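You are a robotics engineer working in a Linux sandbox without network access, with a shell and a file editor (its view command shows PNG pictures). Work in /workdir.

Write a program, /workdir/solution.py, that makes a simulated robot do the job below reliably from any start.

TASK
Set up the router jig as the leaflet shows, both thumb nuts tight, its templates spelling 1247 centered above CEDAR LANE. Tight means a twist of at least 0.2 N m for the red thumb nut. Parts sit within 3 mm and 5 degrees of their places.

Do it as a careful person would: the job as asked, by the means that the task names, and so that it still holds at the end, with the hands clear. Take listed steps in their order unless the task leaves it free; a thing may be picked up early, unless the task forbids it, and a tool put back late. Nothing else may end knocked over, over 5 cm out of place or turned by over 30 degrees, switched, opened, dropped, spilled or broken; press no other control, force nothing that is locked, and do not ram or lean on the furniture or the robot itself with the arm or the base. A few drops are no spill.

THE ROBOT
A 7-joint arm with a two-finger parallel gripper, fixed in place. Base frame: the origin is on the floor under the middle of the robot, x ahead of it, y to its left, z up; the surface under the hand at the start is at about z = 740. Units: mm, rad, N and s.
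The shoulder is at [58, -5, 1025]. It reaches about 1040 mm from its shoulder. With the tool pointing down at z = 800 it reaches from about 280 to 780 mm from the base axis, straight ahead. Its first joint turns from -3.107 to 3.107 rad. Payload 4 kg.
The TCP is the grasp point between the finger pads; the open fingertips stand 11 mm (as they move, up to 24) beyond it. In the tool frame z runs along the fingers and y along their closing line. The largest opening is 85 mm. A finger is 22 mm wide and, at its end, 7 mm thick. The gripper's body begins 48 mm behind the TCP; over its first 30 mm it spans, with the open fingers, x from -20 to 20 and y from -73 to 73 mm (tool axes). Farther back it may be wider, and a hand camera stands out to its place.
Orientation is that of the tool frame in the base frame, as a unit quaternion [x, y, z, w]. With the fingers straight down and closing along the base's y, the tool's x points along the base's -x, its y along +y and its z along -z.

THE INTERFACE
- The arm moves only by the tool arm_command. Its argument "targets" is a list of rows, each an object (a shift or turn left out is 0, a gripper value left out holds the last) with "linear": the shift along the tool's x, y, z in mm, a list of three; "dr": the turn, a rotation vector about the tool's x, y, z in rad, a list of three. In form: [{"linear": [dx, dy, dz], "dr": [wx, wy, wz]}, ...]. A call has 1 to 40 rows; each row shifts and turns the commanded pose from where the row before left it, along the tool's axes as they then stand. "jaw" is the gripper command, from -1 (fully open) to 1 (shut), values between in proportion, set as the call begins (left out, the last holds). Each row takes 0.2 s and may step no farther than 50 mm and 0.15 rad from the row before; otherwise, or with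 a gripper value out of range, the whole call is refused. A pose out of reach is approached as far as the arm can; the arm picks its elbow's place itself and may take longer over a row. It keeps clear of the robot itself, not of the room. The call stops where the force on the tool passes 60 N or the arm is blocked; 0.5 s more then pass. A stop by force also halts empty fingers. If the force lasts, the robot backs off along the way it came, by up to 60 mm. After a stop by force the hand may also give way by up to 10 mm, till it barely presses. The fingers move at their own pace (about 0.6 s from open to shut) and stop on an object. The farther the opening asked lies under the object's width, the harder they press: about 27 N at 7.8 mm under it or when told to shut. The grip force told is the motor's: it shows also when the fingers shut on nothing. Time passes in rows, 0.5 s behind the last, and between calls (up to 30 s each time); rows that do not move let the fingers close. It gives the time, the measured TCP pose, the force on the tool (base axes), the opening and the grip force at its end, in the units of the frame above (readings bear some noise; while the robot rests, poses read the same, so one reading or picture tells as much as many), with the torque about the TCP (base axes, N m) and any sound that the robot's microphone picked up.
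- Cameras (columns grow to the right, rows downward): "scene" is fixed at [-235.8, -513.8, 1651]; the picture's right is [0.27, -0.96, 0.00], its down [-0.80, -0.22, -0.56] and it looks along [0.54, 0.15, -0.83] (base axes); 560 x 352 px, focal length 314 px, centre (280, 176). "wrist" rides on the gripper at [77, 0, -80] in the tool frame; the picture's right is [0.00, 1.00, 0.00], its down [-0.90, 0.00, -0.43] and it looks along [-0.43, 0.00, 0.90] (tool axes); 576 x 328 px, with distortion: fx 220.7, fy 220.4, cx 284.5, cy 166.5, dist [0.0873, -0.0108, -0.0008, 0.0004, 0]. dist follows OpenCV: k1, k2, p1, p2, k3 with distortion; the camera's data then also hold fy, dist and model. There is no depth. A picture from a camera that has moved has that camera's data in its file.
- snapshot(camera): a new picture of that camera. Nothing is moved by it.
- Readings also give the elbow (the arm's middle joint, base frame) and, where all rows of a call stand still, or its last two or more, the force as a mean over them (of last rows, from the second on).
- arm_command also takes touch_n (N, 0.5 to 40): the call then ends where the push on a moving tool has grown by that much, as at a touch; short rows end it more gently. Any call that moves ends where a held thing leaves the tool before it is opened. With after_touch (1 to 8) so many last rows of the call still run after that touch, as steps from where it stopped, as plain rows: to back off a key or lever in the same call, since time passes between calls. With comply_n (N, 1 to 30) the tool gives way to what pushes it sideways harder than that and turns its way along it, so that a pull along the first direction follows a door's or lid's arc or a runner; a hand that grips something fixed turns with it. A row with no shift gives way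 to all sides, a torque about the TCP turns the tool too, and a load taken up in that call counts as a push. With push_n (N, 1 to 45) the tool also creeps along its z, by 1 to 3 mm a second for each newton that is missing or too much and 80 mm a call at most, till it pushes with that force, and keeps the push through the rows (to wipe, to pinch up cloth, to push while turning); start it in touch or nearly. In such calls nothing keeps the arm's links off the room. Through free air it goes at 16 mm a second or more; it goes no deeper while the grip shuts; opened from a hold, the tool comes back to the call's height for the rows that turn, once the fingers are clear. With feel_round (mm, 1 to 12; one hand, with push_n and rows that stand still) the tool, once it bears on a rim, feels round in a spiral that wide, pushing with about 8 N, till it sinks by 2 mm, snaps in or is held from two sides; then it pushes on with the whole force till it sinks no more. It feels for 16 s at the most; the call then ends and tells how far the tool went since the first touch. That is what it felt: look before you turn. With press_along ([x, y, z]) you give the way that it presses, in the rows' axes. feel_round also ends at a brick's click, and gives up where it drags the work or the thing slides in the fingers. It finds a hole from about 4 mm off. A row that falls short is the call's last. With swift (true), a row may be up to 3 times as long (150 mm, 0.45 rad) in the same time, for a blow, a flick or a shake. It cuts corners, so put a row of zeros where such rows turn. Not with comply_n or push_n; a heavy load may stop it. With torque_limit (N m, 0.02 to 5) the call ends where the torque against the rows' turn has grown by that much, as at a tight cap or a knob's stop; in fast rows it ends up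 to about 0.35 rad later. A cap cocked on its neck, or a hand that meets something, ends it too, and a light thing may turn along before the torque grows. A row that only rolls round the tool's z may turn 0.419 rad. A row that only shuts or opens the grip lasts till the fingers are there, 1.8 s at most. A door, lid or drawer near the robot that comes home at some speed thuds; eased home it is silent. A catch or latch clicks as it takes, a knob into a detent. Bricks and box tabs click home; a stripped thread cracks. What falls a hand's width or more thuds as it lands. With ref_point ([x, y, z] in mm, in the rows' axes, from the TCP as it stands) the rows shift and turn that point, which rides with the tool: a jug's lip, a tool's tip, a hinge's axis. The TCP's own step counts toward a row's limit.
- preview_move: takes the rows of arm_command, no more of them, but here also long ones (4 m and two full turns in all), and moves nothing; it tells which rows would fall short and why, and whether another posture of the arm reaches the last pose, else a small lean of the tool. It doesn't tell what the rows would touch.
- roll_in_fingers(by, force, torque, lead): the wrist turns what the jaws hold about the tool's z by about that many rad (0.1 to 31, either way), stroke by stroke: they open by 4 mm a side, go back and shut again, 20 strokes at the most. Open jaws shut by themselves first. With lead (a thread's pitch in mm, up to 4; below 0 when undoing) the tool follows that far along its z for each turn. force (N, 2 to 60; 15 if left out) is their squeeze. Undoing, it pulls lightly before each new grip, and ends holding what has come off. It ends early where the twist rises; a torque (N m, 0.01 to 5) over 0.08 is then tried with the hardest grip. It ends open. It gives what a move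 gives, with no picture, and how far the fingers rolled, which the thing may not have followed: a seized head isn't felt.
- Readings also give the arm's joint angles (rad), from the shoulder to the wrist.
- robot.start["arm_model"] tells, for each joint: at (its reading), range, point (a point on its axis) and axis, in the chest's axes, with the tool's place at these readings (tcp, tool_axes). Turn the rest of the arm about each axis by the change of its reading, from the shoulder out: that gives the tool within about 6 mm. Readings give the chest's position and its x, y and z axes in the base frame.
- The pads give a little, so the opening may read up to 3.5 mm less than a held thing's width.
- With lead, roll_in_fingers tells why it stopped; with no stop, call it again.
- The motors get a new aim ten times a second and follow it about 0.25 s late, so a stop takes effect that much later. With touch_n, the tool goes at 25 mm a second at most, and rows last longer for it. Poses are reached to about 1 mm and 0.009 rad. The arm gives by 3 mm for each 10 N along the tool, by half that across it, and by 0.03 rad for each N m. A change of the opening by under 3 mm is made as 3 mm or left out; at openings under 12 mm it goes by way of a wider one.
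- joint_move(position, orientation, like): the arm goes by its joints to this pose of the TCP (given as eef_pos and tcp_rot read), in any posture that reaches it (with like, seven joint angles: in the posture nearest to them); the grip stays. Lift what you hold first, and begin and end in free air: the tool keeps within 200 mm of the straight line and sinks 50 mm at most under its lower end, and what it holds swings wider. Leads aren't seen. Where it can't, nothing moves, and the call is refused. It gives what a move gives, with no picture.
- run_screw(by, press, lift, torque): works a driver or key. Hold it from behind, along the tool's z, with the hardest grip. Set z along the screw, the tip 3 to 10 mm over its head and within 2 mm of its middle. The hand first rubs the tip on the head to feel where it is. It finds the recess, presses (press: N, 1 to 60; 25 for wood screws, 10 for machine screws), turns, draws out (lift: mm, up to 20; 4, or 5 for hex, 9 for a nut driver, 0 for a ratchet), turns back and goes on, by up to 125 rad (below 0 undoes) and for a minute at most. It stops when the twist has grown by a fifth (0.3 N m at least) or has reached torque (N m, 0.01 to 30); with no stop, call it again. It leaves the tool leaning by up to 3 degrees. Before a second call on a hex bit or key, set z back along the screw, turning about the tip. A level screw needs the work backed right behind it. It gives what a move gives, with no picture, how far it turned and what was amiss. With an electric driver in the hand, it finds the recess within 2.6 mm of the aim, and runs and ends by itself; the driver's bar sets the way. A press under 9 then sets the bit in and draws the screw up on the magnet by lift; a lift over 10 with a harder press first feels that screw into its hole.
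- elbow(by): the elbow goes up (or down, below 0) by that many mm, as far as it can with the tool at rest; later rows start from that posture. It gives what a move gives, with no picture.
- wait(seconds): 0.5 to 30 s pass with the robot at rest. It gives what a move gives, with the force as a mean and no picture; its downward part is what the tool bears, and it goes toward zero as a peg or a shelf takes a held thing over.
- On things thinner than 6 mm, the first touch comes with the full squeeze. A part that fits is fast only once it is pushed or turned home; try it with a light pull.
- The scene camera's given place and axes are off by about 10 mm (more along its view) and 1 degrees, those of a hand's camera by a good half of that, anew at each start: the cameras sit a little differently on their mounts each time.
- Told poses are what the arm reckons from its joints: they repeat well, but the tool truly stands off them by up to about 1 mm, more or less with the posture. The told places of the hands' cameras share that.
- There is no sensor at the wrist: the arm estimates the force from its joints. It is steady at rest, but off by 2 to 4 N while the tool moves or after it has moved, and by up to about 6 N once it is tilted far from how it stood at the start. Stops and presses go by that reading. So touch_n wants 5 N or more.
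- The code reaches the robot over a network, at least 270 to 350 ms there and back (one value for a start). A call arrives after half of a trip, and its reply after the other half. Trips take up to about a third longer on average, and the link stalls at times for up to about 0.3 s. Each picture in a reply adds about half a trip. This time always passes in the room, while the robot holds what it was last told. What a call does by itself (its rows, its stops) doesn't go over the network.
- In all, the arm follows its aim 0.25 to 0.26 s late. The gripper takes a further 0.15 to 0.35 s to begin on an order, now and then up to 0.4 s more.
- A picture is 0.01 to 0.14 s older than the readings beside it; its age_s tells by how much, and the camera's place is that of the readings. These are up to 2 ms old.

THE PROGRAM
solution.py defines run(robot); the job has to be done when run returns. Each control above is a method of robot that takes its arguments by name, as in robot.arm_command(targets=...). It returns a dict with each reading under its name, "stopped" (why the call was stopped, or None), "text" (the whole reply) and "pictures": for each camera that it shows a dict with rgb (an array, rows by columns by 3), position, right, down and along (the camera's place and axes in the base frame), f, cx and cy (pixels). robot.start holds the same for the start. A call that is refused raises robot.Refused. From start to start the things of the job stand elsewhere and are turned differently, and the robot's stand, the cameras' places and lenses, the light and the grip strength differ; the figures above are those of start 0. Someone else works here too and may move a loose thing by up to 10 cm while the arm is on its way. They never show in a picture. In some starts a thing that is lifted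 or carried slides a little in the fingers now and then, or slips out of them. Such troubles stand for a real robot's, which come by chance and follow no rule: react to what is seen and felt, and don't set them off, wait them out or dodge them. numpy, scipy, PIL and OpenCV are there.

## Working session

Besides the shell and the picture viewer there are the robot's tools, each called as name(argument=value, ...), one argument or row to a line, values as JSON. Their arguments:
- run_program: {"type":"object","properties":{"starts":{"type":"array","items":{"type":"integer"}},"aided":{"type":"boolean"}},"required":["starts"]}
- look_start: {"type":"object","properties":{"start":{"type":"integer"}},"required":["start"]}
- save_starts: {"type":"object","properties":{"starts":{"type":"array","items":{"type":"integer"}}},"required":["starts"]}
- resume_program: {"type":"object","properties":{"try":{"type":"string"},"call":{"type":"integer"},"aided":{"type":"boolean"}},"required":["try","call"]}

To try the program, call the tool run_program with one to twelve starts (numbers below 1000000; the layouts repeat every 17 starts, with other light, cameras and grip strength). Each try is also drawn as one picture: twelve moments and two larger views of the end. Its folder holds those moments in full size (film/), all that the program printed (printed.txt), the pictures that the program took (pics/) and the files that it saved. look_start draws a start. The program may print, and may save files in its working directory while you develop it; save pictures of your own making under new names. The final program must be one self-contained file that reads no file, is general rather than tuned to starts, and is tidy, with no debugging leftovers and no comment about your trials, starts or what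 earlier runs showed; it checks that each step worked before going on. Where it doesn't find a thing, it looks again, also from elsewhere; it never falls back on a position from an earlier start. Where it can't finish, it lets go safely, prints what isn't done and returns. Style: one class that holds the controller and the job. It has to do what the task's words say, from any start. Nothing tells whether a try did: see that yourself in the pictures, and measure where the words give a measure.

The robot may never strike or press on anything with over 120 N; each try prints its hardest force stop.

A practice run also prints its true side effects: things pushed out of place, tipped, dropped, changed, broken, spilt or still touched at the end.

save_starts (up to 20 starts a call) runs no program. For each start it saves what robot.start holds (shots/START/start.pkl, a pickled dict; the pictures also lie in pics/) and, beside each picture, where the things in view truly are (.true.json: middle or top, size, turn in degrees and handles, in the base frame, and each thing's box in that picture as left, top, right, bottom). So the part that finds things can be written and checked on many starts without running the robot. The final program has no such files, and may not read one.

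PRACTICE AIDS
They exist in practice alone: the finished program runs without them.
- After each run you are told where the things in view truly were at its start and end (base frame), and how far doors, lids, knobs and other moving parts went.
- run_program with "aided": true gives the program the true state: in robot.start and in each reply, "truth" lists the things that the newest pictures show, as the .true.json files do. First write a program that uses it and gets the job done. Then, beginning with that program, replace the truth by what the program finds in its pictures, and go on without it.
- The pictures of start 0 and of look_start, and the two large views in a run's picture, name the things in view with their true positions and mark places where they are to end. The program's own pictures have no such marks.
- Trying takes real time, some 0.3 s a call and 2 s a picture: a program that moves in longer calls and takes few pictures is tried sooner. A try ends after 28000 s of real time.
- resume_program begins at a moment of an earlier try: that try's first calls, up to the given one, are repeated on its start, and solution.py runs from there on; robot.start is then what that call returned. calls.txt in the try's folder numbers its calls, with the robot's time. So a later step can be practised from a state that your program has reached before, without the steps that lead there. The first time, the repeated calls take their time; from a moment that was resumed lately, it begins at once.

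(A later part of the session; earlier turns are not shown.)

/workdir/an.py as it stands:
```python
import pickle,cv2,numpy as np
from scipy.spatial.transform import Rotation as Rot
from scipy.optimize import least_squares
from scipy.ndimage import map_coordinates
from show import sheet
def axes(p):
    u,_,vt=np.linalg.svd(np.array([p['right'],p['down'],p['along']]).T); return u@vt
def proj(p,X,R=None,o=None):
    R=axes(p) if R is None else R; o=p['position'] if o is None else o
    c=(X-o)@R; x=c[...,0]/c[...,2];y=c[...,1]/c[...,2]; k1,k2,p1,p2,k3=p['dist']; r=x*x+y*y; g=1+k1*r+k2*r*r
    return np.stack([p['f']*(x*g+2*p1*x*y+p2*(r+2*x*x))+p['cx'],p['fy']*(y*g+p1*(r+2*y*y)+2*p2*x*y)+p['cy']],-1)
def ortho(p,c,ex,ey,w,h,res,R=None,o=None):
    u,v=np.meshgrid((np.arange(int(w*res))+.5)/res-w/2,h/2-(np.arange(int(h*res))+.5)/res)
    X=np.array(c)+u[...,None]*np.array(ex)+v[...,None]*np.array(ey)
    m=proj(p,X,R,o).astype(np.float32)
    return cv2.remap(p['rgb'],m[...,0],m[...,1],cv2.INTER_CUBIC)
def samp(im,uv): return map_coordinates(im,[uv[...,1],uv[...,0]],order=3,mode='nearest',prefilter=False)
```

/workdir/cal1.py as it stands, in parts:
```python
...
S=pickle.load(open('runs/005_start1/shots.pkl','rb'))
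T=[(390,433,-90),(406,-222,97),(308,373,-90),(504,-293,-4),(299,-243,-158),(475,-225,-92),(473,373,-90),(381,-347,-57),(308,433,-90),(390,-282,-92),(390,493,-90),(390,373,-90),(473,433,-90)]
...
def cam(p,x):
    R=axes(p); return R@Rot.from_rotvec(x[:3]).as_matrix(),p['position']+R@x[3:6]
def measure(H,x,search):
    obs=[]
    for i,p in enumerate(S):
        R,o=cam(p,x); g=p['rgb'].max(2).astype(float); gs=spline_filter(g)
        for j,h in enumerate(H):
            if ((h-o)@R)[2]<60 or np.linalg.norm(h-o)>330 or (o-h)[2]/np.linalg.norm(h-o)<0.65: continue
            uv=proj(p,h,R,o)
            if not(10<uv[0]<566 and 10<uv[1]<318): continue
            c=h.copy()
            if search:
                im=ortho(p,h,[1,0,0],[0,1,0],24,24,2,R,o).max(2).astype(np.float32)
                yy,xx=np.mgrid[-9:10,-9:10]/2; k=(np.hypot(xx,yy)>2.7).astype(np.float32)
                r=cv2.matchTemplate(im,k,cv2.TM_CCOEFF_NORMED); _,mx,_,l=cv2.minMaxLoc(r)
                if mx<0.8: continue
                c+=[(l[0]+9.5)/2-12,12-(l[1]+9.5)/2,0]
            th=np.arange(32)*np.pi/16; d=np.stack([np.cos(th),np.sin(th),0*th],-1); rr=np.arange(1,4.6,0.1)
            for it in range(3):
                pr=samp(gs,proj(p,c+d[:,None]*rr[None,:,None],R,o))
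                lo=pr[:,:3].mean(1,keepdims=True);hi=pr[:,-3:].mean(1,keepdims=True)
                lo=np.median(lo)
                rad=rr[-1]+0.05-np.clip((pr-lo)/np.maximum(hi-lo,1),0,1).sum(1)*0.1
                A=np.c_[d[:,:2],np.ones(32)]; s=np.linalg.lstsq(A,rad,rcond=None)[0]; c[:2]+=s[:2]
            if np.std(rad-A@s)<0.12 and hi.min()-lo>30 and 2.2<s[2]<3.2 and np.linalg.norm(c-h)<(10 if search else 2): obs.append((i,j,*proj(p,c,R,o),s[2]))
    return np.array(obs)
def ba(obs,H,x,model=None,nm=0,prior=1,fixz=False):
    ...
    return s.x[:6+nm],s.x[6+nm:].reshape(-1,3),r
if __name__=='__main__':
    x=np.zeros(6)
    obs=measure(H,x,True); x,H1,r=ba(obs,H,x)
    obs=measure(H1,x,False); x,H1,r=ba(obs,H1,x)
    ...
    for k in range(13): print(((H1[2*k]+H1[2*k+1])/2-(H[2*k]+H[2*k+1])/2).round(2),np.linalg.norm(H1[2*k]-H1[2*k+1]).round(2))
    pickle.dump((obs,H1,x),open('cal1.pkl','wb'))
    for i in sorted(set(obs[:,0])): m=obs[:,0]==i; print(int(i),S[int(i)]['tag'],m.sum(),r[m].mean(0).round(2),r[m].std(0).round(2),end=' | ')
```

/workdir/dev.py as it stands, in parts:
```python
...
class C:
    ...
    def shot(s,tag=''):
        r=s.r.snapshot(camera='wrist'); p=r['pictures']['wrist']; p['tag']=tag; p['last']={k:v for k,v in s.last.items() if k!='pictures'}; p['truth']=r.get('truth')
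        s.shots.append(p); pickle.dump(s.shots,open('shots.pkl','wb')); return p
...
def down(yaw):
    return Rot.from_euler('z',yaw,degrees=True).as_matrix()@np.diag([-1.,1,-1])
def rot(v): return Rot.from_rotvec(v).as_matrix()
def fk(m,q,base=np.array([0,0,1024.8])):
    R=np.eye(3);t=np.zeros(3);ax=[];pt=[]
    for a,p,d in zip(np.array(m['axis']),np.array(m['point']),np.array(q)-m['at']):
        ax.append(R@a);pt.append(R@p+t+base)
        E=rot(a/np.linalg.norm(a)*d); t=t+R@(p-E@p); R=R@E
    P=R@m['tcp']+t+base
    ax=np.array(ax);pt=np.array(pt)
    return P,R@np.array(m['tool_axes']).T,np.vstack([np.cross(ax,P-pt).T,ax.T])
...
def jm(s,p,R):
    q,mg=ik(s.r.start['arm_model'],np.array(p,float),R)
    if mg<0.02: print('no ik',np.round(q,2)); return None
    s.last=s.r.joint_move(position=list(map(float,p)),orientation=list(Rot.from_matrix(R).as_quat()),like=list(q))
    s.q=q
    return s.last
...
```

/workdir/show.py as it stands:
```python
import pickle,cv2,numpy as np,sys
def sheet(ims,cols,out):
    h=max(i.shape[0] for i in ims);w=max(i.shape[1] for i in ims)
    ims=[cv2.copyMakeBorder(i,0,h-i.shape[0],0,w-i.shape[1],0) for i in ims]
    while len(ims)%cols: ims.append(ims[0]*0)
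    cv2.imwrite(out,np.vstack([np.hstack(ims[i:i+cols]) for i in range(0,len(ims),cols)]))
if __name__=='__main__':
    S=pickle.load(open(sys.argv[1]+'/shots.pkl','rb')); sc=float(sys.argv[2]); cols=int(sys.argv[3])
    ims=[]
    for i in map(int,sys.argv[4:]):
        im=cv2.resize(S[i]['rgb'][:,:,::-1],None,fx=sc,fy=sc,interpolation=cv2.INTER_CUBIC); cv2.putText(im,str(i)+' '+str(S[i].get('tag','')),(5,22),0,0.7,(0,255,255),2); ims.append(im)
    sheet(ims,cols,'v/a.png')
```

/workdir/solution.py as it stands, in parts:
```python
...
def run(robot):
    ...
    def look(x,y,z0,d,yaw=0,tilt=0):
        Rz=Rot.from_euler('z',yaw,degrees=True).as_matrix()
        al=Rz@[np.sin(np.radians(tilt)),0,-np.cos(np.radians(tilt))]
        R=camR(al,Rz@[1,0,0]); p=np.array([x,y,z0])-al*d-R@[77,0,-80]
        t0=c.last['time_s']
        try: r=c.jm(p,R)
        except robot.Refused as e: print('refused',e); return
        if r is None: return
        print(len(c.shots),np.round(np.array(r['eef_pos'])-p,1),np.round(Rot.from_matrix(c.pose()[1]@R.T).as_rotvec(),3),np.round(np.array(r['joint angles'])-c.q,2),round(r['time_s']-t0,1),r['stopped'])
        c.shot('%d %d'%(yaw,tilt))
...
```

```bash
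cd /workdir; python3 - <<'E'
import re
s=open('cal1.py').read()
s=s.replace("    x=np.zeros(6)\n","    x=np.r_[np.radians([.28,-.62,.94]),-9,6.2,-6.5]\n").replace("2.2<s[2]<3.2","2.0<s[2]<3.2").replace("<0.12 and","<0.2 and").replace("mx<0.8","mx<0.7").replace("(10 if search else 2)","(4 if search else 2)").replace("24,24,2,R,o","16,16,2,R,o").replace("/2-12,12-","/2-8,8-")
s=s.replace("rr=np.arange(1,4.6,0.1)","rr=np.arange(0.8,4.2,0.1)")
open('cal1.py','w').write(s)
E
time python3 cal1.py
```

```text
n 441 med 0.194 rms 0.256 [ 0.231 -0.626  0.925] [-9.07  6.14 -6.81]
n 441 med 0.194 rms 0.256 [ 0.231 -0.626  0.925] [-9.07  6.14 -6.81]
rad 2.4239912031403357
[-0.3   0.47  0.78] 42.98
[0.3  0.01 0.77] 42.91
[-0.27  0.43  0.9 ] 42.98
[-0.39  0.22  0.9 ] 42.84
[0.44 0.15 0.9 ] 43.07
[0.26 0.33 0.73] 43.01
[-0.26  0.51  0.84] 42.98
[0.49 0.01 1.07] 42.98
[-0.3   0.45  0.84] 42.95
[0.03 0.59 0.91] 42.92
[-0.27  0.43  0.89] 42.99
[-0.27  0.43  0.8 ] 42.98
[-0.26  0.51  0.81] 42.96
0 0 0 12 [0.1  0.06] [0.08 0.07] | 1 0 10 9 [-0.09 -0.42] [0.08 0.14] | 2 0 30 10 [-0.25  0.09] [0.09 0.12] | 3 60 0 11 [0.1 0. ] [0.07 0.05] | 4 60 10 12 [-0.05 -0.18] [0.09 0.07] | 5 60 30 12 [-0.1   0.06] [0.12 0.11] | 6 120 0 12 [0.01 0.01] [0.05 0.05] | 7 120 10 10 [-0.06 -0.02] [0.07 0.11] | 8 120 30 10 [-0.1   0.01] [0.1 0.1] | 9 180 0 12 [ 0.09 -0.01] [0.09 0.07] | 10 180 10 8 [-0.2  -0.02] [0.1  0.07] | 11 180 30 11 [-0.14  0.05] [0.09 0.03] | 12 240 0 12 [ 0.3  -0.13] [0.11 0.08] | 13 240 10 12 [-0.15  0.19] [0.14 0.13] | 14 240 30 12 [-0.29 -0.03] [0.17 0.06] | 15 80 0 14 [0.08 0.09] [0.09 0.04] | 16 80 10 14 [0.05 0.09] [0.12 0.09] | 17 80 30 14 [-0.17  0.07] [0.1  0.06] | 18 140 0 14 [0.2  0.13] [0.07 0.07] | 19 140 10 12 [0.05 0.28] [0.05 0.07] | 20 140 30 13 [ 0.01 -0.1 ] [0.06 0.08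] | 21 200 0 14 [0.03 0.06] [0.03 0.07] | 22 200 10 14 [-0.07  0.17] [0.1  0.07] | 23 200 30 14 [0.19 0.07] [0.08 0.06] | 24 260 0 14 [0.21 0.05] [0.06 0.05] | 25 260 10 12 [ 0.3  -0.19] [0.06 0.07] | 26 260 30 13 [-0.08  0.06] [0.08 0.06] | 27 320 0 14 [0.22 0.09] [0.06 0.06] | 28 320 10 14 [0.01 0.05] [0.04 0.05] | 29 320 30 12 [-0.   -0.09] [0.08 0.08] | 30 270 0 6 [ 0.05 -0.3 ] [0.1  0.07] | 31 270 35 5 [-0.44 -0.15] [0.23 0.05] | 32 270 0 5 [0.05 0.02] [0.05 0.06] | 33 180 0 7 [ 0.54 -0.05] [0.06 0.06] | 34 180 35 4 [-0.1  -0.08] [0.07 0.04] | 35 180 0 8 [ 0.19 -0.15] [0.1  0.16] | 36 90 0 4 [ 0.09 -0.09] [0.13 0.05] | 37 90 35 3 [-0.19 -0.13] [0.03 0.12] | 38 90 0 3 [ 0.16 -0.45] [0.03 0.05] | 39 270 0 4 [0.26 0.18] [0.08 0.08] | 40 270 35 3 [-0.13  0.08] [0.03 0.05] | 41 270 0 2 [-0.09 -0.19] [0.01 0.  ] | 42 180 0 6 [-0.09 -0.12] [0.12 0.09] | 43 180 35 4 [-0.49 -0.07] [0.16 0.07] | 44 90 0 5 [-0.07 -0.02] [0.09 0.06] | 45 90 35 1 [-0.65 -0.07] [0. 0.] | 46 90 0 4 [-0.18 -0.48] [0.09 0.09] | 
real	0m3.368s
user	0m4.473s
sys	0m0.052s
```

```bash
cd /workdir; cat > cal2.py <<'E'
from cal1 import *
from dev import fk
obs,H1,x=pickle.load(open('cal1.pkl','rb'))
m=pickle.load(open('shots/1/start.pkl','rb'))['arm_model']
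K=[fk(m,p['last']['joint angles']) for p in S]
P0=[dict(p) for p in S]
def intr(i,R,o,v):
    S[i]['f']=P0[i]['f']+v[0];S[i]['fy']=P0[i]['fy']+v[1];S[i]['cx']=P0[i]['cx']+v[2];S[i]['cy']=P0[i]['cy']+v[3];S[i]['dist']=P0[i]['dist']+[v[4]/100,v[5]/100,0,0,0]
    return R,o
def joints(i,R,o,v):
    P,_,J=K[i]; t=J@v*1e-3; return Rot.from_rotvec(t[3:]).as_matrix()@R,o+t[:3]+np.cross(t[3:],o-P)
def both(i,R,o,v): return joints(i,*intr(i,R,o,v[:6]),v[6:])
def rep(a):
    v,H,r=a; print(v[6:].round(2),'z',H[:,2].mean().round(2),H[:,2].std().round(2),'sp',np.linalg.norm(H[::2]-H[1::2],axis=1).mean().round(3)); print(((H[::2]+H[1::2])/2)[[0,2,6,8,10,11,12]].round(1).tolist())
    for i in range(len(S)): S[i].update(P0[i])
rep(ba(obs,H1,x,intr,6,0.01))
rep(ba(obs,H1,x,joints,7,0.1))
rep(ba(obs,H1,x,both,13,0.1))
for p,(P,R,J) in list(zip(S,K))[::8]:
    Rt=Rot.from_quat(p['last']['tcp_rot']).as_matrix()
    print((Rt.T@(p['position']-p['last']['eef_pos'])).round(2),(Rt.T@axes(p)).round(4)[:,2],(P-p['last']['eef_pos']).round(1))
E
time python3 cal2.py
```

```text
n 441 med 0.176 rms 0.229 [ 0.294 -0.667  0.922] [-9.35  6.05 -6.78]
[-0.   -0.13 -0.51 -0.36  0.27 -0.21] z 758.83 0.07 sp 42.964
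[[389.7, 433.5, 758.9], [307.8, 373.5, 758.9], [472.7, 373.5, 758.8], [307.7, 433.4, 758.8], [389.7, 493.4, 758.9], [389.7, 373.4, 758.8], [472.7, 433.5, 758.8]]
n 441 med 0.177 rms 0.225 [ 0.228 -0.646  0.882] [-9.05  6.22 -6.93]
[-0.04  1.34  0.42 -0.57 -0.78  0.22  0.48] z 758.54 0.12 sp 42.951
[[389.7, 433.3, 758.4], [307.7, 373.3, 758.7], [472.7, 373.5, 758.5], [307.7, 433.3, 758.5], [389.6, 493.3, 758.4], [389.7, 373.3, 758.5], [472.6, 433.5, 758.4]]
n 441 med 0.153 rms 0.203 [ 0.284 -0.675  0.873] [-9.34  6.09 -6.89]
[ 0.09 -0.05 -0.47 -0.31  0.21 -0.13 -0.02  0.39  0.34 -0.21 -0.74  0.09
  0.25] z 758.76 0.06 sp 42.96
[[389.7, 433.5, 758.8], [307.8, 373.4, 758.9], [472.7, 373.6, 758.7], [307.7, 433.4, 758.7], [389.6, 493.4, 758.8], [389.7, 373.5, 758.7], [472.7, 433.6, 758.7]]
[ 7.744e+01 -2.000e-02 -8.062e+01] [-0.4307  0.0012  0.9025] [-0.5 -0.3  0.7]
[ 76.74  -0.22 -80.65] [-0.4301  0.0016  0.9028] [-0.1  0.2 -0.1]
[ 77.07  -0.09 -80.69] [-4.305e-01 -5.000e-04  9.026e-01] [-0.1  0.1  0.5]
[ 77.45   0.37 -80.62] [-0.43   -0.0014  0.9028] [0.1 0.1 0.2]
[ 77.66  -0.12 -80.41] [-0.4309 -0.0015  0.9024] [-0.   0.2  0.2]
[ 76.83   0.23 -80.76] [-0.43    0.0019  0.9028] [-0.5  0.1 -0.1]
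[ 76.95  -0.19 -80.59] [-4.298e-01  4.000e-04  9.029e-01] [-0.3 -0.   0.5]
real	0m5.357s
user	0m7.065s
sys	0m0.044s
```

```bash
cd /workdir; cat > m1.py <<'E'
from cal1 import *
obs,H1,x=pickle.load(open('cal1.pkl','rb'))
def crop(i,c,w,h,res,plane='xy',grid=5):
    R,o=cam(S[i],x); c=np.array(c,float)+[0,0,0.8]
    ex,ey={'xy':([0,-1,0],[1,0,0]),'xz':([1,0,0],[0,0,1]),'yz':([0,-1,0],[0,0,1])}[plane]
    im=ortho(S[i],c,ex,ey,w,h,res,R,o)[:,:,::-1].copy()
    for a in range(-int(w/2/grid),int(w/2/grid)+1):
        for b in range(-int(h/2/grid),int(h/2/grid)+1):
            cv2.circle(im,(int((a*grid+w/2)*res),int((h/2-b*grid)*res)),2 if a==0 and b==0 else 1,(0,255,0) if a and b else (255,0,255),-1)
    cv2.putText(im,'%d %s'%(i,plane),(2,14),0,0.5,(0,255,255),1); return im
if __name__=='__main__':
    ims=[crop(i,[483,283,783],70,210,4,grid=10) for i in (30,33,36)]+[crop(i,[483,-127,783],70,210,4,grid=10) for i in (39,42,45)]
    sheet(ims,6,'v/a.png')
E
python3 m1.py; python3 show.py runs/005_start1 1.2 2 31 34 40 43; mv v/a.png v/b.png; python3 m1.py
```

```text
(no output)
```

View /workdir/v/a.png

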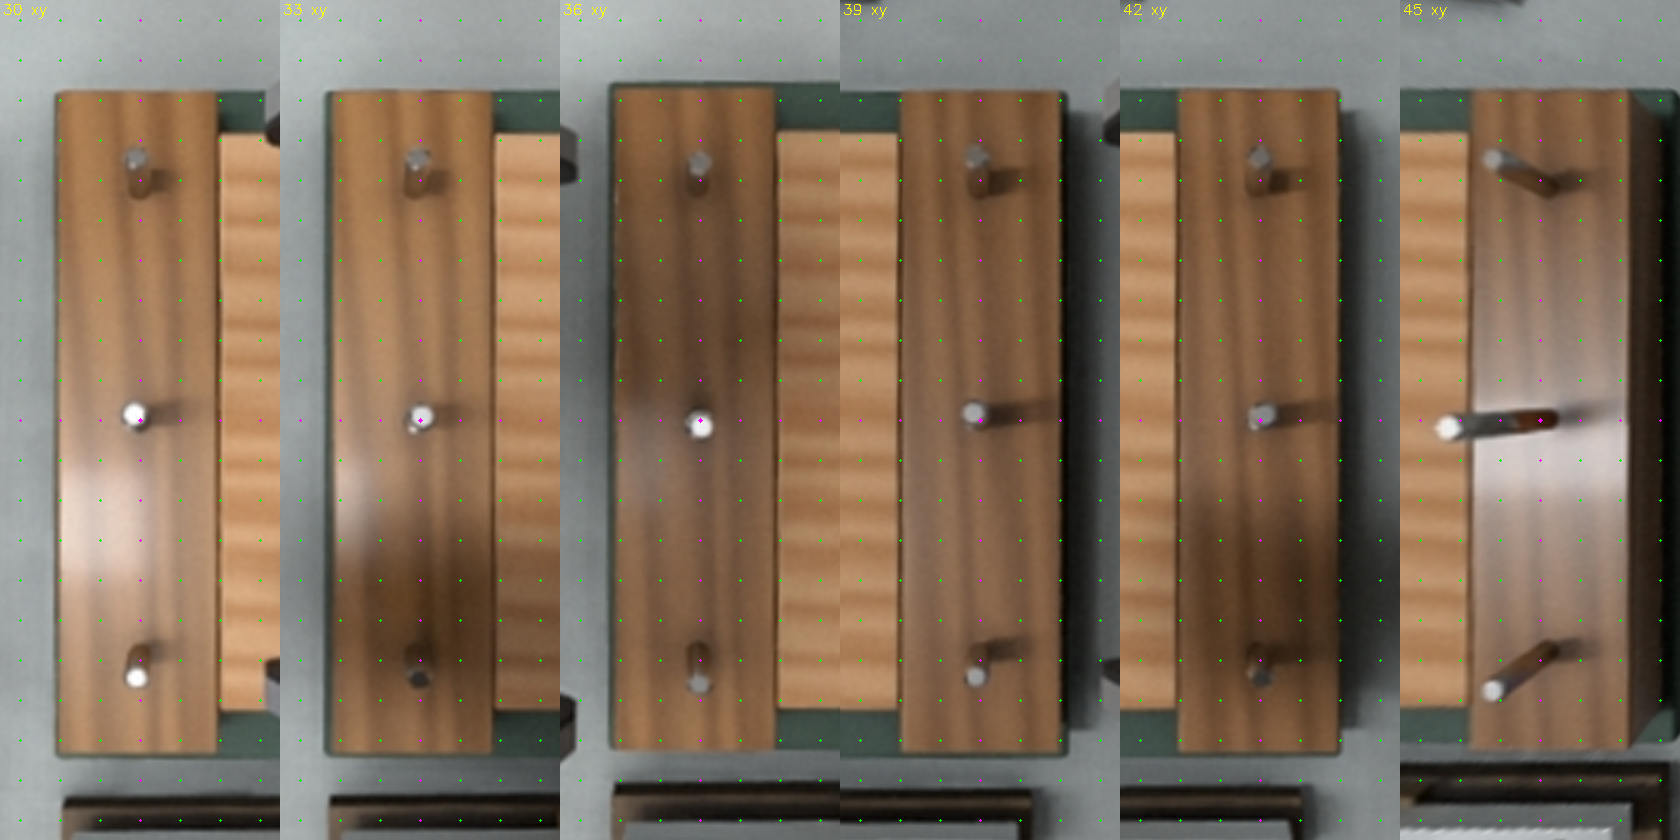

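View /workdir/v/b.png

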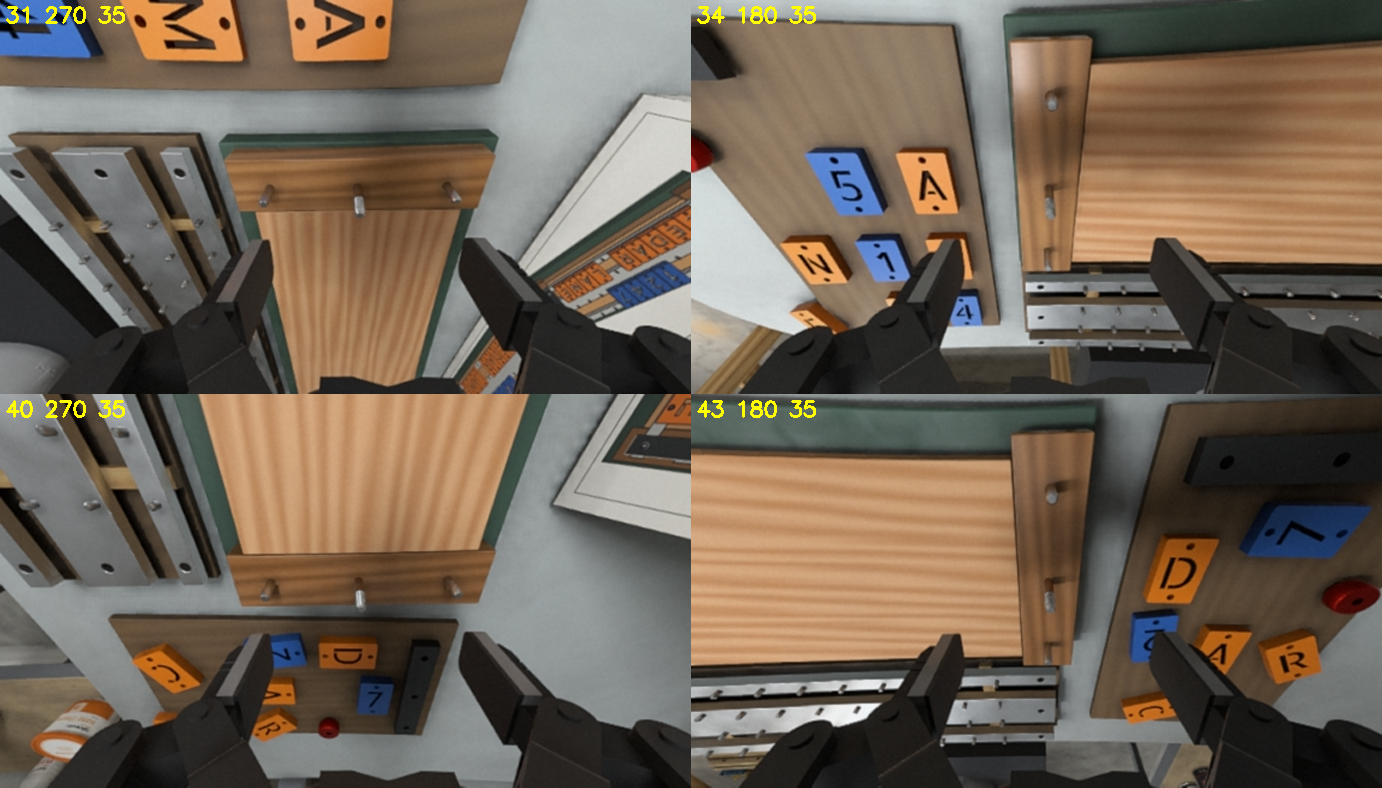

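```bash
cd /workdir; cat > m2.py <<'E'
from m1 import *
ims=[crop(31,[483,283,790],160,60,5,'xz'),crop(40,[483,-127,790],160,60,5,'xz'),
 crop(34,[483,283,790],160,60,5,'yz'),crop(46,[483,-127,790],160,60,5,'xz'),
 crop(41,[309,-77,760],160,60,5,'xz'),crop(31,[309,303,760],160,60,5,'xz'),crop(31,[483,303,770],160,60,5,'xz'),crop(40,[309,-77,760],160,60,5,'xz')]
sheet(ims,2,'v/a.png')
ims=[crop(i,[309,y,762],160,130,5) for i,y in ((32,243),(35,243),(41,-77),(44,-77))]
sheet(ims,2,'v/b.png')
E
python3 m2.py
```

```text
(no output)
```

View /workdir/v/a.png

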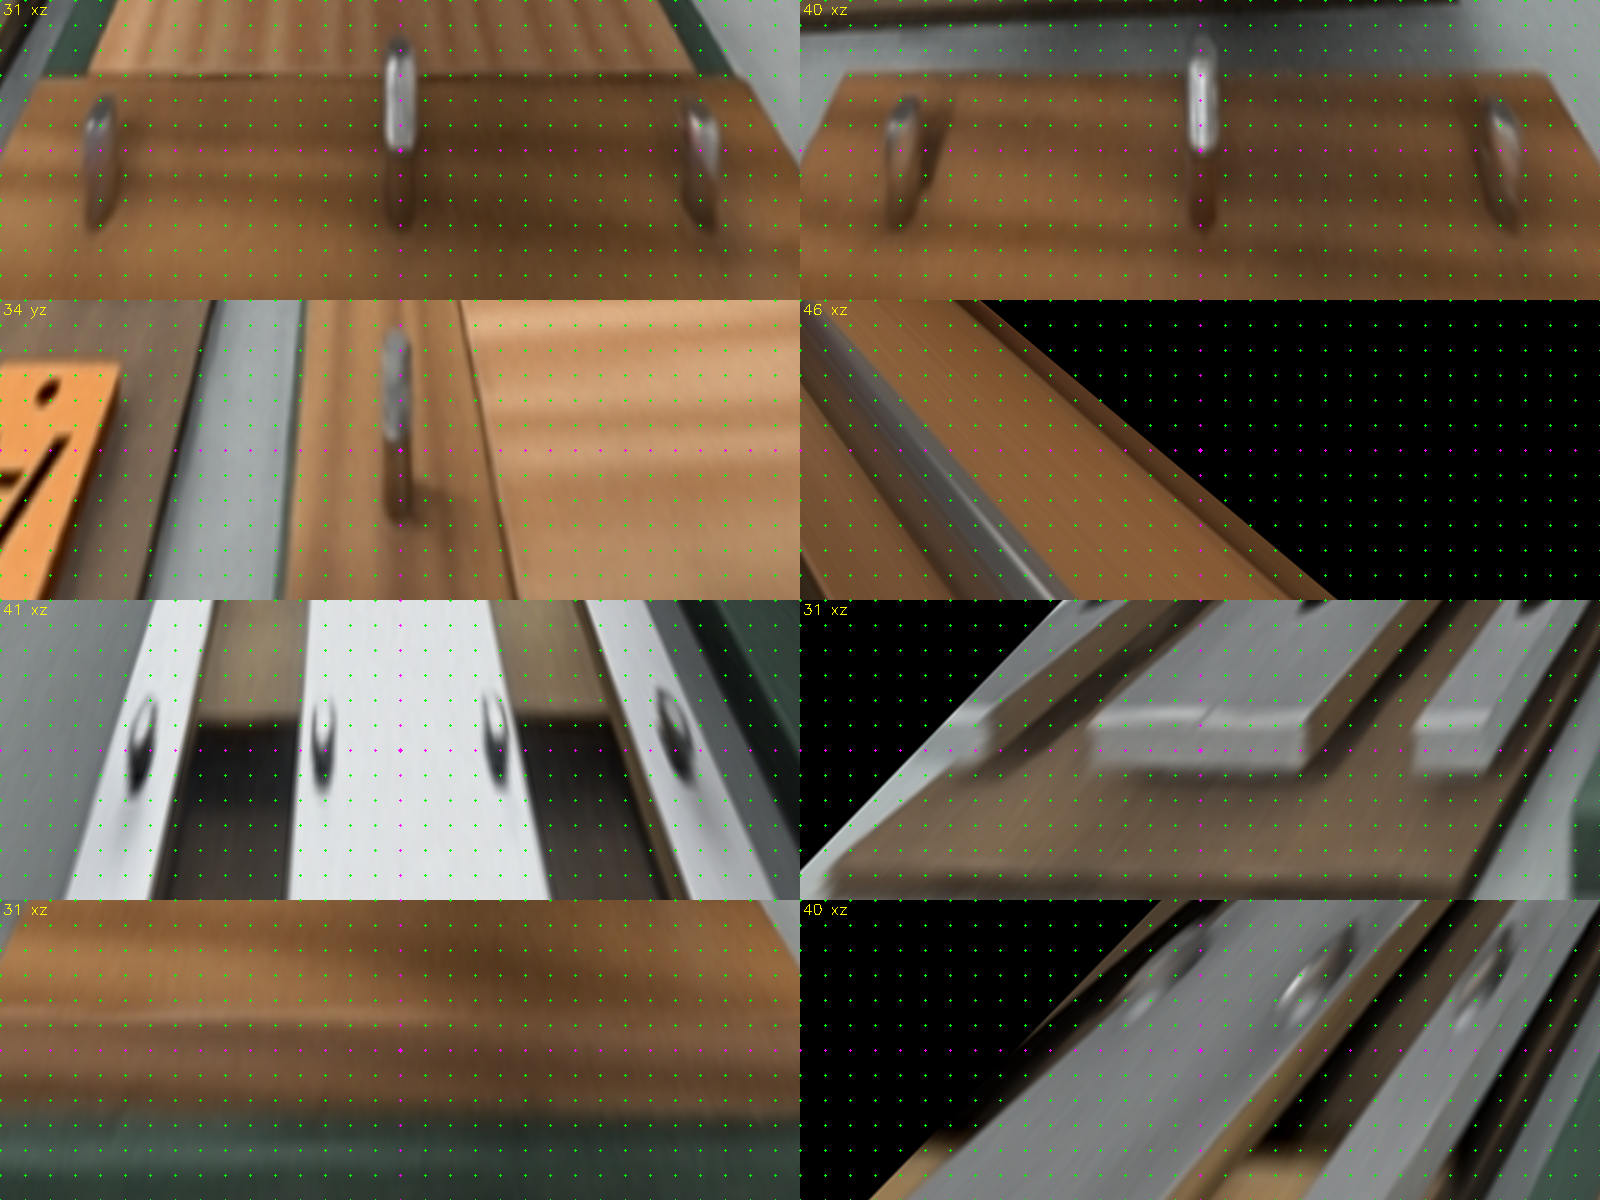

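View /workdir/v/b.png

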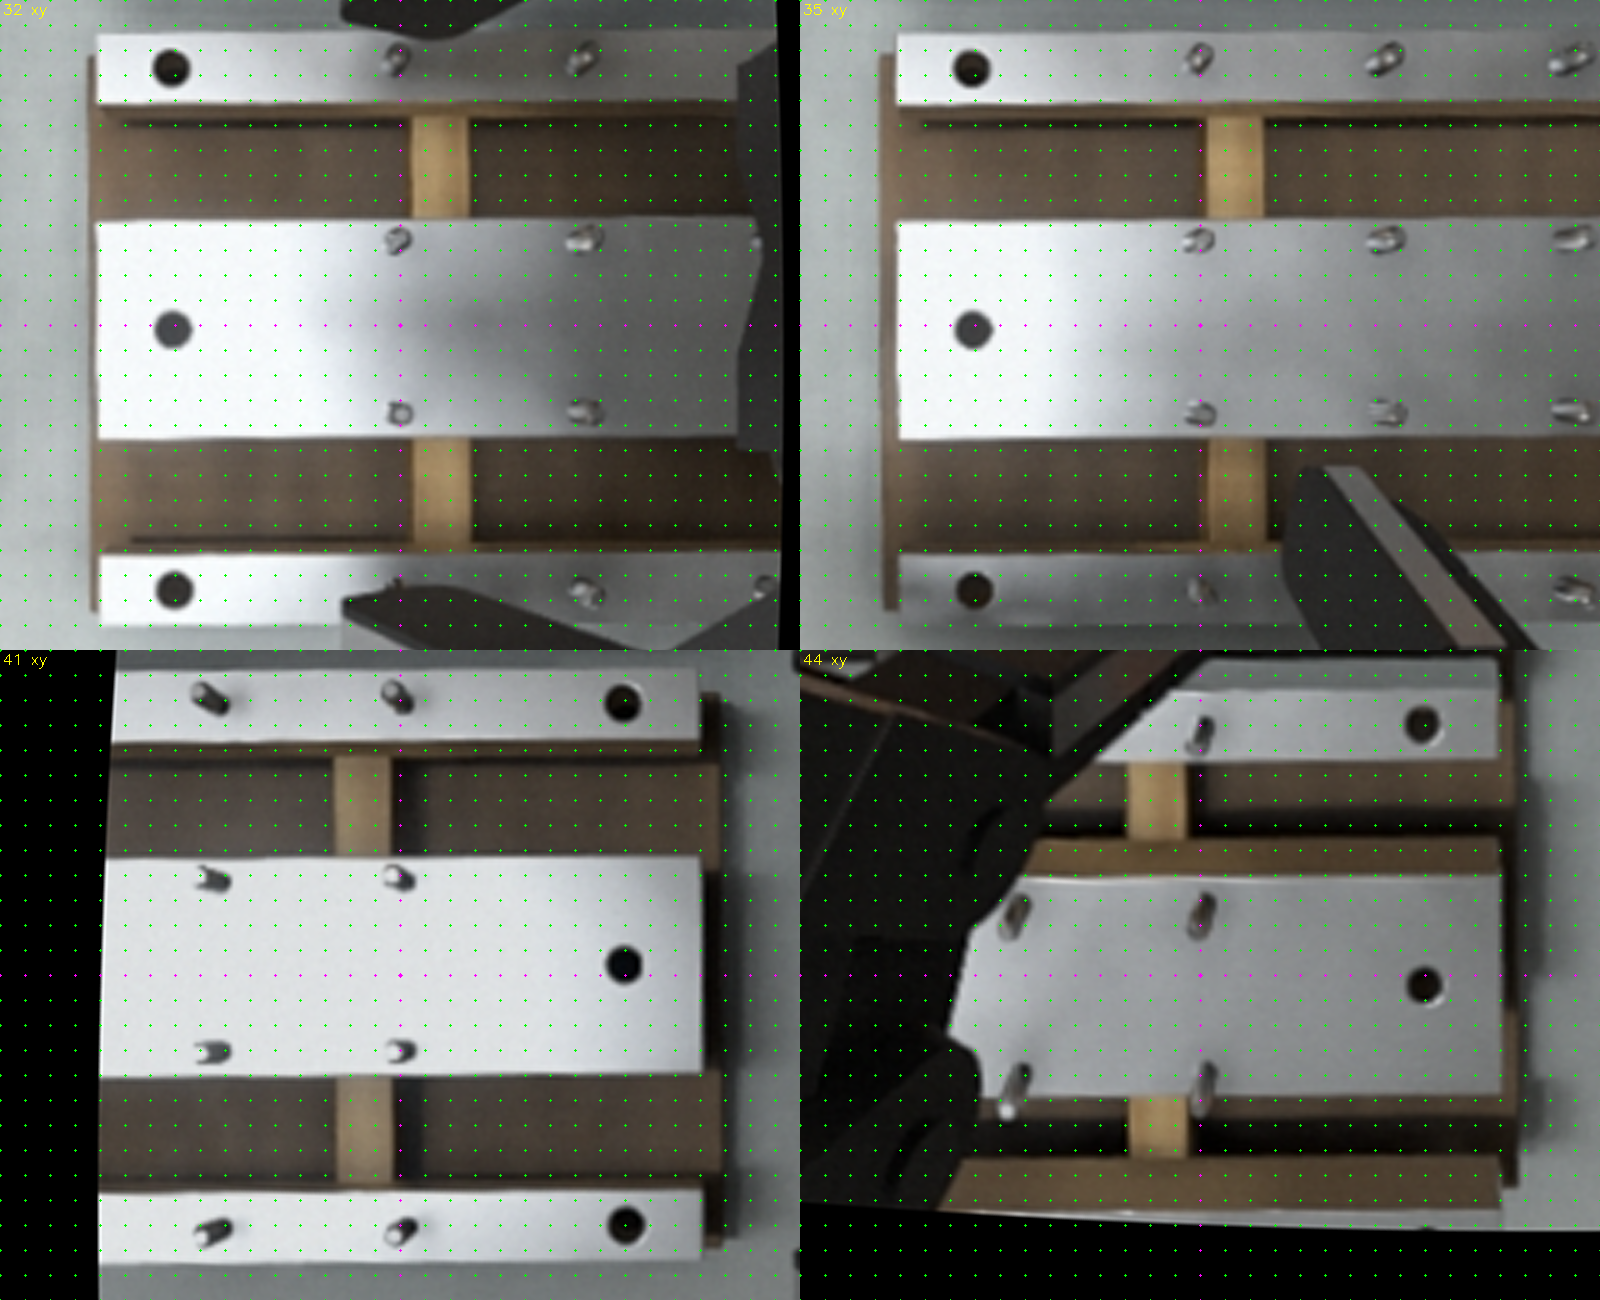

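```bash
cd /workdir
cat > solution.py <<'E'
import sys; sys.path.insert(0,'/workdir')
from dev import *
def run(robot):
    c=C(robot); out=open('log.txt','w')
    def P(*a): print(*a,file=out,flush=True)
    def cp():
        p=robot.snapshot(camera='wrist')['pictures']['wrist']; u,_,vt=np.linalg.svd(np.array([p['right'],p['down'],p['along']]).T); return p['position'],u@vt
    c.jm([483,78,830],down(90))
    p0,R0=cp()
    def rep(t,pic=True):
        r=c.last; s=''
        if pic: p,R=cp(); s='%s %s'%((p-p0).round(1),(Rot.from_matrix(R@R0.T).as_rotvec()*1000).round(1))
        P(t,r['time_s'],r['eef_pos'],s,r['contact_force'],r['torque'],r['width'],r['stopped'])
    def cmd(t,rows,pic=True,**k):
        c.last=robot.arm_command(targets=rows,**k); rep(t,pic)
    rep('jm')
    c.last=robot.wait(seconds=1); rep('wait')
    for i in range(2): cmd('zero',[{}])
    for i in range(3): cmd('x.3',[{'linear':[0.3,0,0]}])
    for i in range(3): cmd('y-.3',[{'linear':[0,-0.3,0]}])
    for i in range(3): cmd('rz2',[{'dr':[0,0,0.002]}])
    for i in range(2): cmd('rz-2',[{'dr':[0,0,-0.002]}])
    cmd('z10',[{'linear':[0,0,10]}])
    cmd('z10',[{'linear':[0,0,2]}]*5)
    cmd('z-20',[{'linear':[0,0,-20]}])
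    cmd('zero',[{}]*3)
    for j in (-0.5,0,0.5,0.8,1): cmd('jaw %g'%j,[{}],False,jaw=j); c.shot('jaw')
    cmd('touch',[{'linear':[0,0,4]}]*12,touch_n=6)
    P(c.last['text'])
    cmd('zero',[{}]*3,False)
    cmd('z1',[{'linear':[0,0,1]}],False)
    cmd('z1',[{'linear':[0,0,1]}],False)
    cmd('push',[{}]*8,False,push_n=5)
    P(c.last['text'])
    cmd('push',[{}]*8,False,push_n=2)
    cmd('up',[{'linear':[0,0,-10]}],False)
    cmd('open',[{}],False,jaw=-0.3)
    cmd('touch',[{'linear':[0,0,1]}]*30,False,touch_n=5)
    cmd('up',[{'linear':[0,0,-10]}],False)
    cmd('open',[{}],False,jaw=0.3)
    cmd('touch',[{'linear':[0,0,1]}]*30,False,touch_n=5)
    cmd('up',[{'linear':[0,0,-30]}],False)
E
```

```text
(no output)
```

run_program(
  starts=[1],
)

```text
start 1: the program ran to its end; ended at 71 s after 63 calls; force stops 0; side effects: none; picture: runs/006_start1/film.png
truly, at the start (base frame, mm): router jig bed middle [483.0, 78.0, 775.0], turned -90.0 degrees; narrow pin rail middle [258.0, 82.0, 764.0], turned -90.0 degrees; wide pin rail middle [309.0, 83.0, 764.0], turned -90.0 degrees; narrow pin rail middle [360.0, 83.0, 764.0], turned -90.0 degrees; clamp bar middle [554.0, 541.0, 752.0], turned -177.0 degrees; clamp bar middle [546.0, -288.0, 753.0], turned 178.0 degrees; number one template middle [390.0, 433.0, 753.0], turned -90.0 degrees; number two template middle [406.0, -222.0, 753.0], turned 97.0 degrees; number four template middle [308.0, 373.0, 753.0], turned -90.0 degrees; number seven template middle [504.0, -293.0, 753.0], turned -4.0 degrees; letter c template middle [299.0, -243.0, 753.0], turned -158.0 degrees; letter e template middle [289.0, 537.0, 751.0], turned -66.0 degrees; letter d template middle [475.0,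 -225.0, 753.0], turned -92.0 degrees; letter a template middle [473.0, 373.0, 753.0], turned -90.0 degrees; letter r template middle [381.0, -347.0, 753.0], turned -57.0 degrees; letter l template middle [308.0, 433.0, 753.0], turned -90.0 degrees
truly, at the end (base frame, mm): router jig bed middle [483.0, 78.0, 775.0], turned -90.0 degrees; narrow pin rail middle [258.0, 82.0, 764.0], turned -90.0 degrees; wide pin rail middle [309.0, 83.0, 764.0], turned -90.0 degrees; narrow pin rail middle [360.0, 83.0, 764.0], turned -90.0 degrees; clamp bar middle [554.0, 541.0, 752.0], turned -177.0 degrees; clamp bar middle [546.0, -288.0, 753.0], turned 178.0 degrees; number one template middle [390.0, 433.0, 753.0], turned -90.0 degrees; number two template middle [406.0, -222.0, 753.0], turned 97.0 degrees; number four template middle [308.0, 373.0, 753.0], turned -90.0 degrees; number seven template middle [504.0, -293.0, 753.0], turned -4.0 degrees; letter c template middle [299.0, -243.0, 753.0], turned -158.0 degrees; letter e template middle [289.0, 537.0, 751.0], turned -66.0 degrees; letter d template middle [475.0, -225.0, 753.0], turned -92.0 degrees; letter a template middle [473.0, 373.0, 753.0], turned -90.0 degrees; letter r template middle [381.0, -347.0, 753.0], turned -57.0 degrees; letter l template middle [308.0, 433.0, 753.0], turned -90.0 degrees
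```

```bash
cd /workdir; cat $(ls -d runs/* | tail -1)/log.txt
```

```text
jm 3.3 [482.4, 78.0, 829.3] [ 0.  -0.1  0.2] [ 0.1 -0.4 -0.3] [-0.2, 0.1, 2.0] [-0.14, -0.21, 0.04] 85.3 None
wait 6.2 [482.8, 77.8, 829.6] [ 0.  -0.1  0.1] [-0.  -0.3 -0.3] [-0.1, 0.1, 1.9] [-0.13, -0.2, 0.04] 85.3 None
zero 7.9 [482.8, 77.7, 829.6] [ 0.  -0.1  0.1] [ 0.1 -0.2 -0.3] [-0.1, 0.1, 1.9] [-0.13, -0.2, 0.04] 85.3 None
zero 9.4 [482.8, 77.8, 829.6] [ 0.  -0.1  0.1] [ 0.1 -0.2 -0.3] [-0.1, 0.1, 2.0] [-0.14, -0.2, 0.03] 85.3 None
x.3 11.1 [482.8, 77.8, 829.6] [ 0.  -0.1  0.1] [ 0.1 -0.2 -0.3] [0.0, 0.1, 2.0] [-0.15, -0.18, 0.03] 85.3 None
x.3 12.6 [482.8, 77.7, 829.6] [ 0.  -0.1  0.1] [ 0.1 -0.3 -0.2] [-0.1, 0.1, 2.0] [-0.15, -0.18, 0.03] 85.3 None
x.3 14.2 [482.8, 77.8, 829.6] [ 0.  -0.1  0.1] [ 0.1 -0.2 -0.3] [-0.1, 0.1, 2.0] [-0.13, -0.19, 0.04] 85.3 None
y-.3 15.7 [483.5, 76.9, 829.7] [ 0.5 -1.   0.2] [-0.1 -0.2  0.1] [-0.4, -0.1, 1.2] [-0.16, -0.2, -0.02] 85.3 None
y-.3 17.5 [483.4, 76.9, 829.7] [ 0.5 -0.9  0.2] [-0.1 -0.4  0.1] [-0.4, 0.0, 1.2] [-0.17, -0.2, -0.01] 85.3 None
y-.3 19.1 [483.4, 76.9, 829.6] [ 0.5 -0.9  0.2] [-0.1 -0.4  0.1] [-0.5, 0.0, 1.2] [-0.16, -0.21, -0.01] 85.3 None
rz2 20.7 [483.4, 76.9, 829.6] [ 0.5 -0.9  0.2] [-0.1 -0.4  0.1] [-0.4, -0.1, 1.2] [-0.15, -0.2, 0.0] 85.3 None
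rz2 22.2 [483.4, 76.9, 829.6] [ 0.5 -0.9  0.2] [-0.1 -0.4  0.1] [-0.4, -0.1, 1.1] [-0.16, -0.2, -0.02] 85.3 None
rz2 23.9 [483.4, 76.9, 829.6] [ 0.5 -0.9  0.2] [-0.1 -0.4  0.1] [-0.5, -0.1, 1.1] [-0.16, -0.21, -0.01] 85.3 None
rz-2 25.5 [483.4, 76.9, 829.6] [ 0.5 -0.9  0.2] [-0.1 -0.4  0.1] [-0.4, -0.1, 1.1] [-0.15, -0.2, -0.01] 85.3 None
rz-2 27.1 [483.4, 76.9, 829.6] [ 0.5 -0.9  0.2] [-0.1 -0.4  0.1] [-0.4, 0.0, 1.2] [-0.16, -0.2, -0.01] 85.3 None
z10 28.7 [483.8, 77.1, 819.2] [ 1.2 -0.7 -9.9] [-0.1 -0.1  0.1] [-0.4, 1.1, 1.2] [-0.34, -0.11, 0.04] 85.3 None
z10 31.3 [484.6, 77.1, 809.9] [  2.   -0.9 -19.1] [-0.2 -0.2 -0. ] [0.5, -0.2, 0.3] [-0.14, 0.03, 0.05] 85.3 None
z-20 33.0 [483.7, 77.3, 830.2] [ 1.  -0.4  0.5] [-0.1 -0.6 -0. ] [-0.6, 0.3, 1.5] [-0.11, -0.11, -0.07] 85.3 None
zero 35.0 [483.7, 77.3, 829.8] [ 1.  -0.4  0.4] [-0.1 -0.3 -0. ] [-0.5, 0.3, 1.5] [-0.12, -0.09, -0.07] 85.3 None
jaw -0.5 37.0 [483.7, 77.3, 829.8]  [-0.5, 0.3, 1.5] [-0.12, -0.09, -0.07] 64.0 None
jaw 0 39.0 [483.7, 77.3, 829.8]  [-0.5, 0.4, 1.5] [-0.13, -0.1, -0.07] 42.0 None
jaw 0.5 41.1 [483.7, 77.3, 829.8]  [-0.5, 0.3, 1.5] [-0.13, -0.09, -0.08] 21.1 None
jaw 0.8 43.1 [483.7, 77.3, 829.8]  [-0.5, 0.3, 1.5] [-0.13, -0.1, -0.08] 8.4 None
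jaw 1 45.0 [483.7, 77.3, 829.8]  [-0.5, 0.4, 1.5] [-0.13, -0.11, -0.08] 0.0 None
touch 48.3 [484.1, 77.3, 802.6] [  1.3  -0.6 -26.7] [-0.2 -0.3 -0.3] [-1.0, 0.6, 2.0] [-0.1, -0.21, 0.05] 0.0 stopped in row 9: the force on the tool changed by as much as was asked; the commanded pose now lies on the row's line, as far along as the tool got
time_s: 48.3
eef_pos: [484.1, 77.3, 802.6]
tcp_rot: [-0.706, 0.708, 0.0, -0.001]
contact_force: [-1.0, 0.6, 2.0]
torque: [-0.1, -0.21, 0.05]
width: 0.0
finger_force: 17.2
joint angles: [0.176, 0.625, -0.003, 1.887, 0.005, 0.632, -1.758]
elbow: [303.0, 38.1, 1366.0]
joints allow a turn about the tool's z of: [2.269, -5.934]
chest position: [-0.2, -0.0, 1024.9]
chest axes: [[1.0, 0.0, 0.0], [0.0, 1.0, 0.0], [0.0, 0.0, 1.0]]
stopped in row 9: the force on the tool changed by as much as was asked; the commanded pose now lies on the row's line, as far along as the tool got
zero 50.4 [484.1, 77.3, 802.6]  [-0.9, 0.6, 1.4] [-0.12, -0.23, 0.05] 0.0 None
z1 51.4 [484.2, 77.3, 802.6]  [-1.3, 0.6, 3.6] [-0.12, -0.2, 0.05] 0.0 None
z1 52.5 [484.2, 77.3, 802.6]  [-2.0, 0.4, 6.0] [-0.1, -0.2, 0.04] 0.0 None
push 55.0 [484.2, 77.3, 802.6]  [-1.3, 0.5, 4.2] [-0.1, -0.2, 0.05] 0.0 None
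time_s: 55.0
eef_pos: [484.2, 77.3, 802.6]
tcp_rot: [-0.706, 0.708, -0.001, -0.001]
contact_force: [-1.3, 0.5, 4.2]
mean force: [-1.59, 0.42, 5.03]
torque: [-0.1, -0.2, 0.05]
width: 0.0
finger_force: 17.1
joint angles: [0.176, 0.625, -0.003, 1.887, 0.005, 0.63, -1.756]
elbow: [303.0, 38.1, 1366.0]
joints allow a turn about the tool's z of: [2.269, -5.934]
chest position: [-0.3, -0.0, 1024.9]
chest axes: [[1.0, 0.0, 0.0001], [0.0, 1.0, 0.0], [-0.0001, 0.0, 1.0]]
push 57.4 [484.1, 77.3, 802.6]  [-1.4, 0.4, 3.8] [-0.1, -0.2, 0.06] 0.0 None
up 58.5 [483.3, 77.0, 811.6]  [0.1, 0.7, 1.5] [-0.17, -0.08, -0.25] 0.0 None
open 60.2 [483.4, 77.0, 811.6]  [0.0, 0.7, 1.4] [-0.17, -0.09, -0.25] 55.6 None
touch 64.6 [484.2, 77.3, 798.6]  [-0.3, 0.1, 1.3] [-0.08, 0.04, 0.01] 55.6 stopped in row 18: the force on the tool changed by as much as was asked; the commanded pose now lies on the row's line, as far along as the tool got
up 65.8 [483.5, 77.1, 808.7]  [0.3, -0.8, 0.6] [0.02, 0.01, -0.25] 55.6 None
open 67.2 [483.6, 77.1, 808.4]  [0.3, -0.8, 0.5] [0.01, 0.01, -0.24] 29.5 None
touch 70.0 [483.6, 77.1, 802.4]  [0.2, -0.5, 1.4] [-0.11, -0.06, -0.06] 29.5 stopped in row 10: the force on the tool changed by as much as was asked; the commanded pose now lies on the row's line, as far along as the tool got
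up 71.0 [484.1, 77.3, 832.5]  [0.4, 0.5, 1.0] [0.02, 0.03, -0.43] 29.5 None
```

```bash
cd /workdir; cat > solution.py <<'E'
import sys; sys.path.insert(0,'/workdir')
from dev import *
def run(robot):
    c=C(robot); out=open('log.txt','w')
    def P(*a): print(*a,file=out,flush=True)
    def cp():
        p=robot.snapshot(camera='wrist')['pictures']['wrist']; u,_,vt=np.linalg.svd(np.array([p['right'],p['down'],p['along']]).T); return p['position'],u@vt
    c.jm([483,78,840],down(90)); c.last=robot.wait(seconds=1)
    _,R0=cp(); p0=np.array([483,78,840.])
    T=[p0.copy(),down(90)]
    def cmd(t,rows,pic=False,**k):
        for r in rows:
            T[0]=T[0]+T[1]@r.get('linear',[0,0,0]); T[1]=T[1]@rot(r.get('dr',[0,0,0]))
        r=c.last=robot.arm_command(targets=rows,**k); s=''
        if pic: p,R=cp(); s='rot %s cmd %s'%((Rot.from_matrix(R@R0.T).as_rotvec()*1000).round(1),(Rot.from_matrix(T[1]@down(90).T).as_rotvec()*1000).round(1))
        P(t,'cmd',(T[0]-p0).round(1),'err',(r['eef_pos']-T[0]).round(1),s,r['contact_force'])
    L=lambda x,y,z:{'linear':[x,y,z]}; D=lambda x,y,z:{'dr':[x,y,z]}
    for i in range(5): cmd('rz',[D(0,0,.004)],True)
    for i in range(5): cmd('rz',[D(0,0,-.004)],True)
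    for e in (0,.001,.001,.001,-.003): cmd('wig',[D(0,0,.02),D(0,0,-.02+e)],True)
    for e in (0,.002): cmd('wig-',[D(0,0,-.02),D(0,0,.02+e)],True)
    for i in range(3): cmd('rx',[D(.004,0,0)],True)
    cmd('rx',[D(-.012,0,0)],True)
    for i in range(6): cmd('x',[L(0.3,0,0)])
    for i in range(6): cmd('y',[L(0,0.3,0)])
    for e in (0,0,.2,.2,.2,.2): cmd('wx',[L(e,0,-4),L(0,0,4)])
    for e in (.2,.2,.2,.2): cmd('wy',[L(0,e,-4),L(0,0,4)])
    for i in range(4): cmd('z2',[L(0,0,2)])
    for i in range(2): cmd('z1x4',[L(0,0,1)]*4)
    for i in range(2): cmd('z.5x8',[L(0,0,.5)]*8)
    cmd('up',[L(0,0,-24)])
    for i in range(4): cmd('z2 e',[L(0,0.2,2)])
    for i in range(4): cmd('z2 e',[L(0.2,0,2)])
    cmd('zero',[{}]*10)
E
```

```text
(no output)
```

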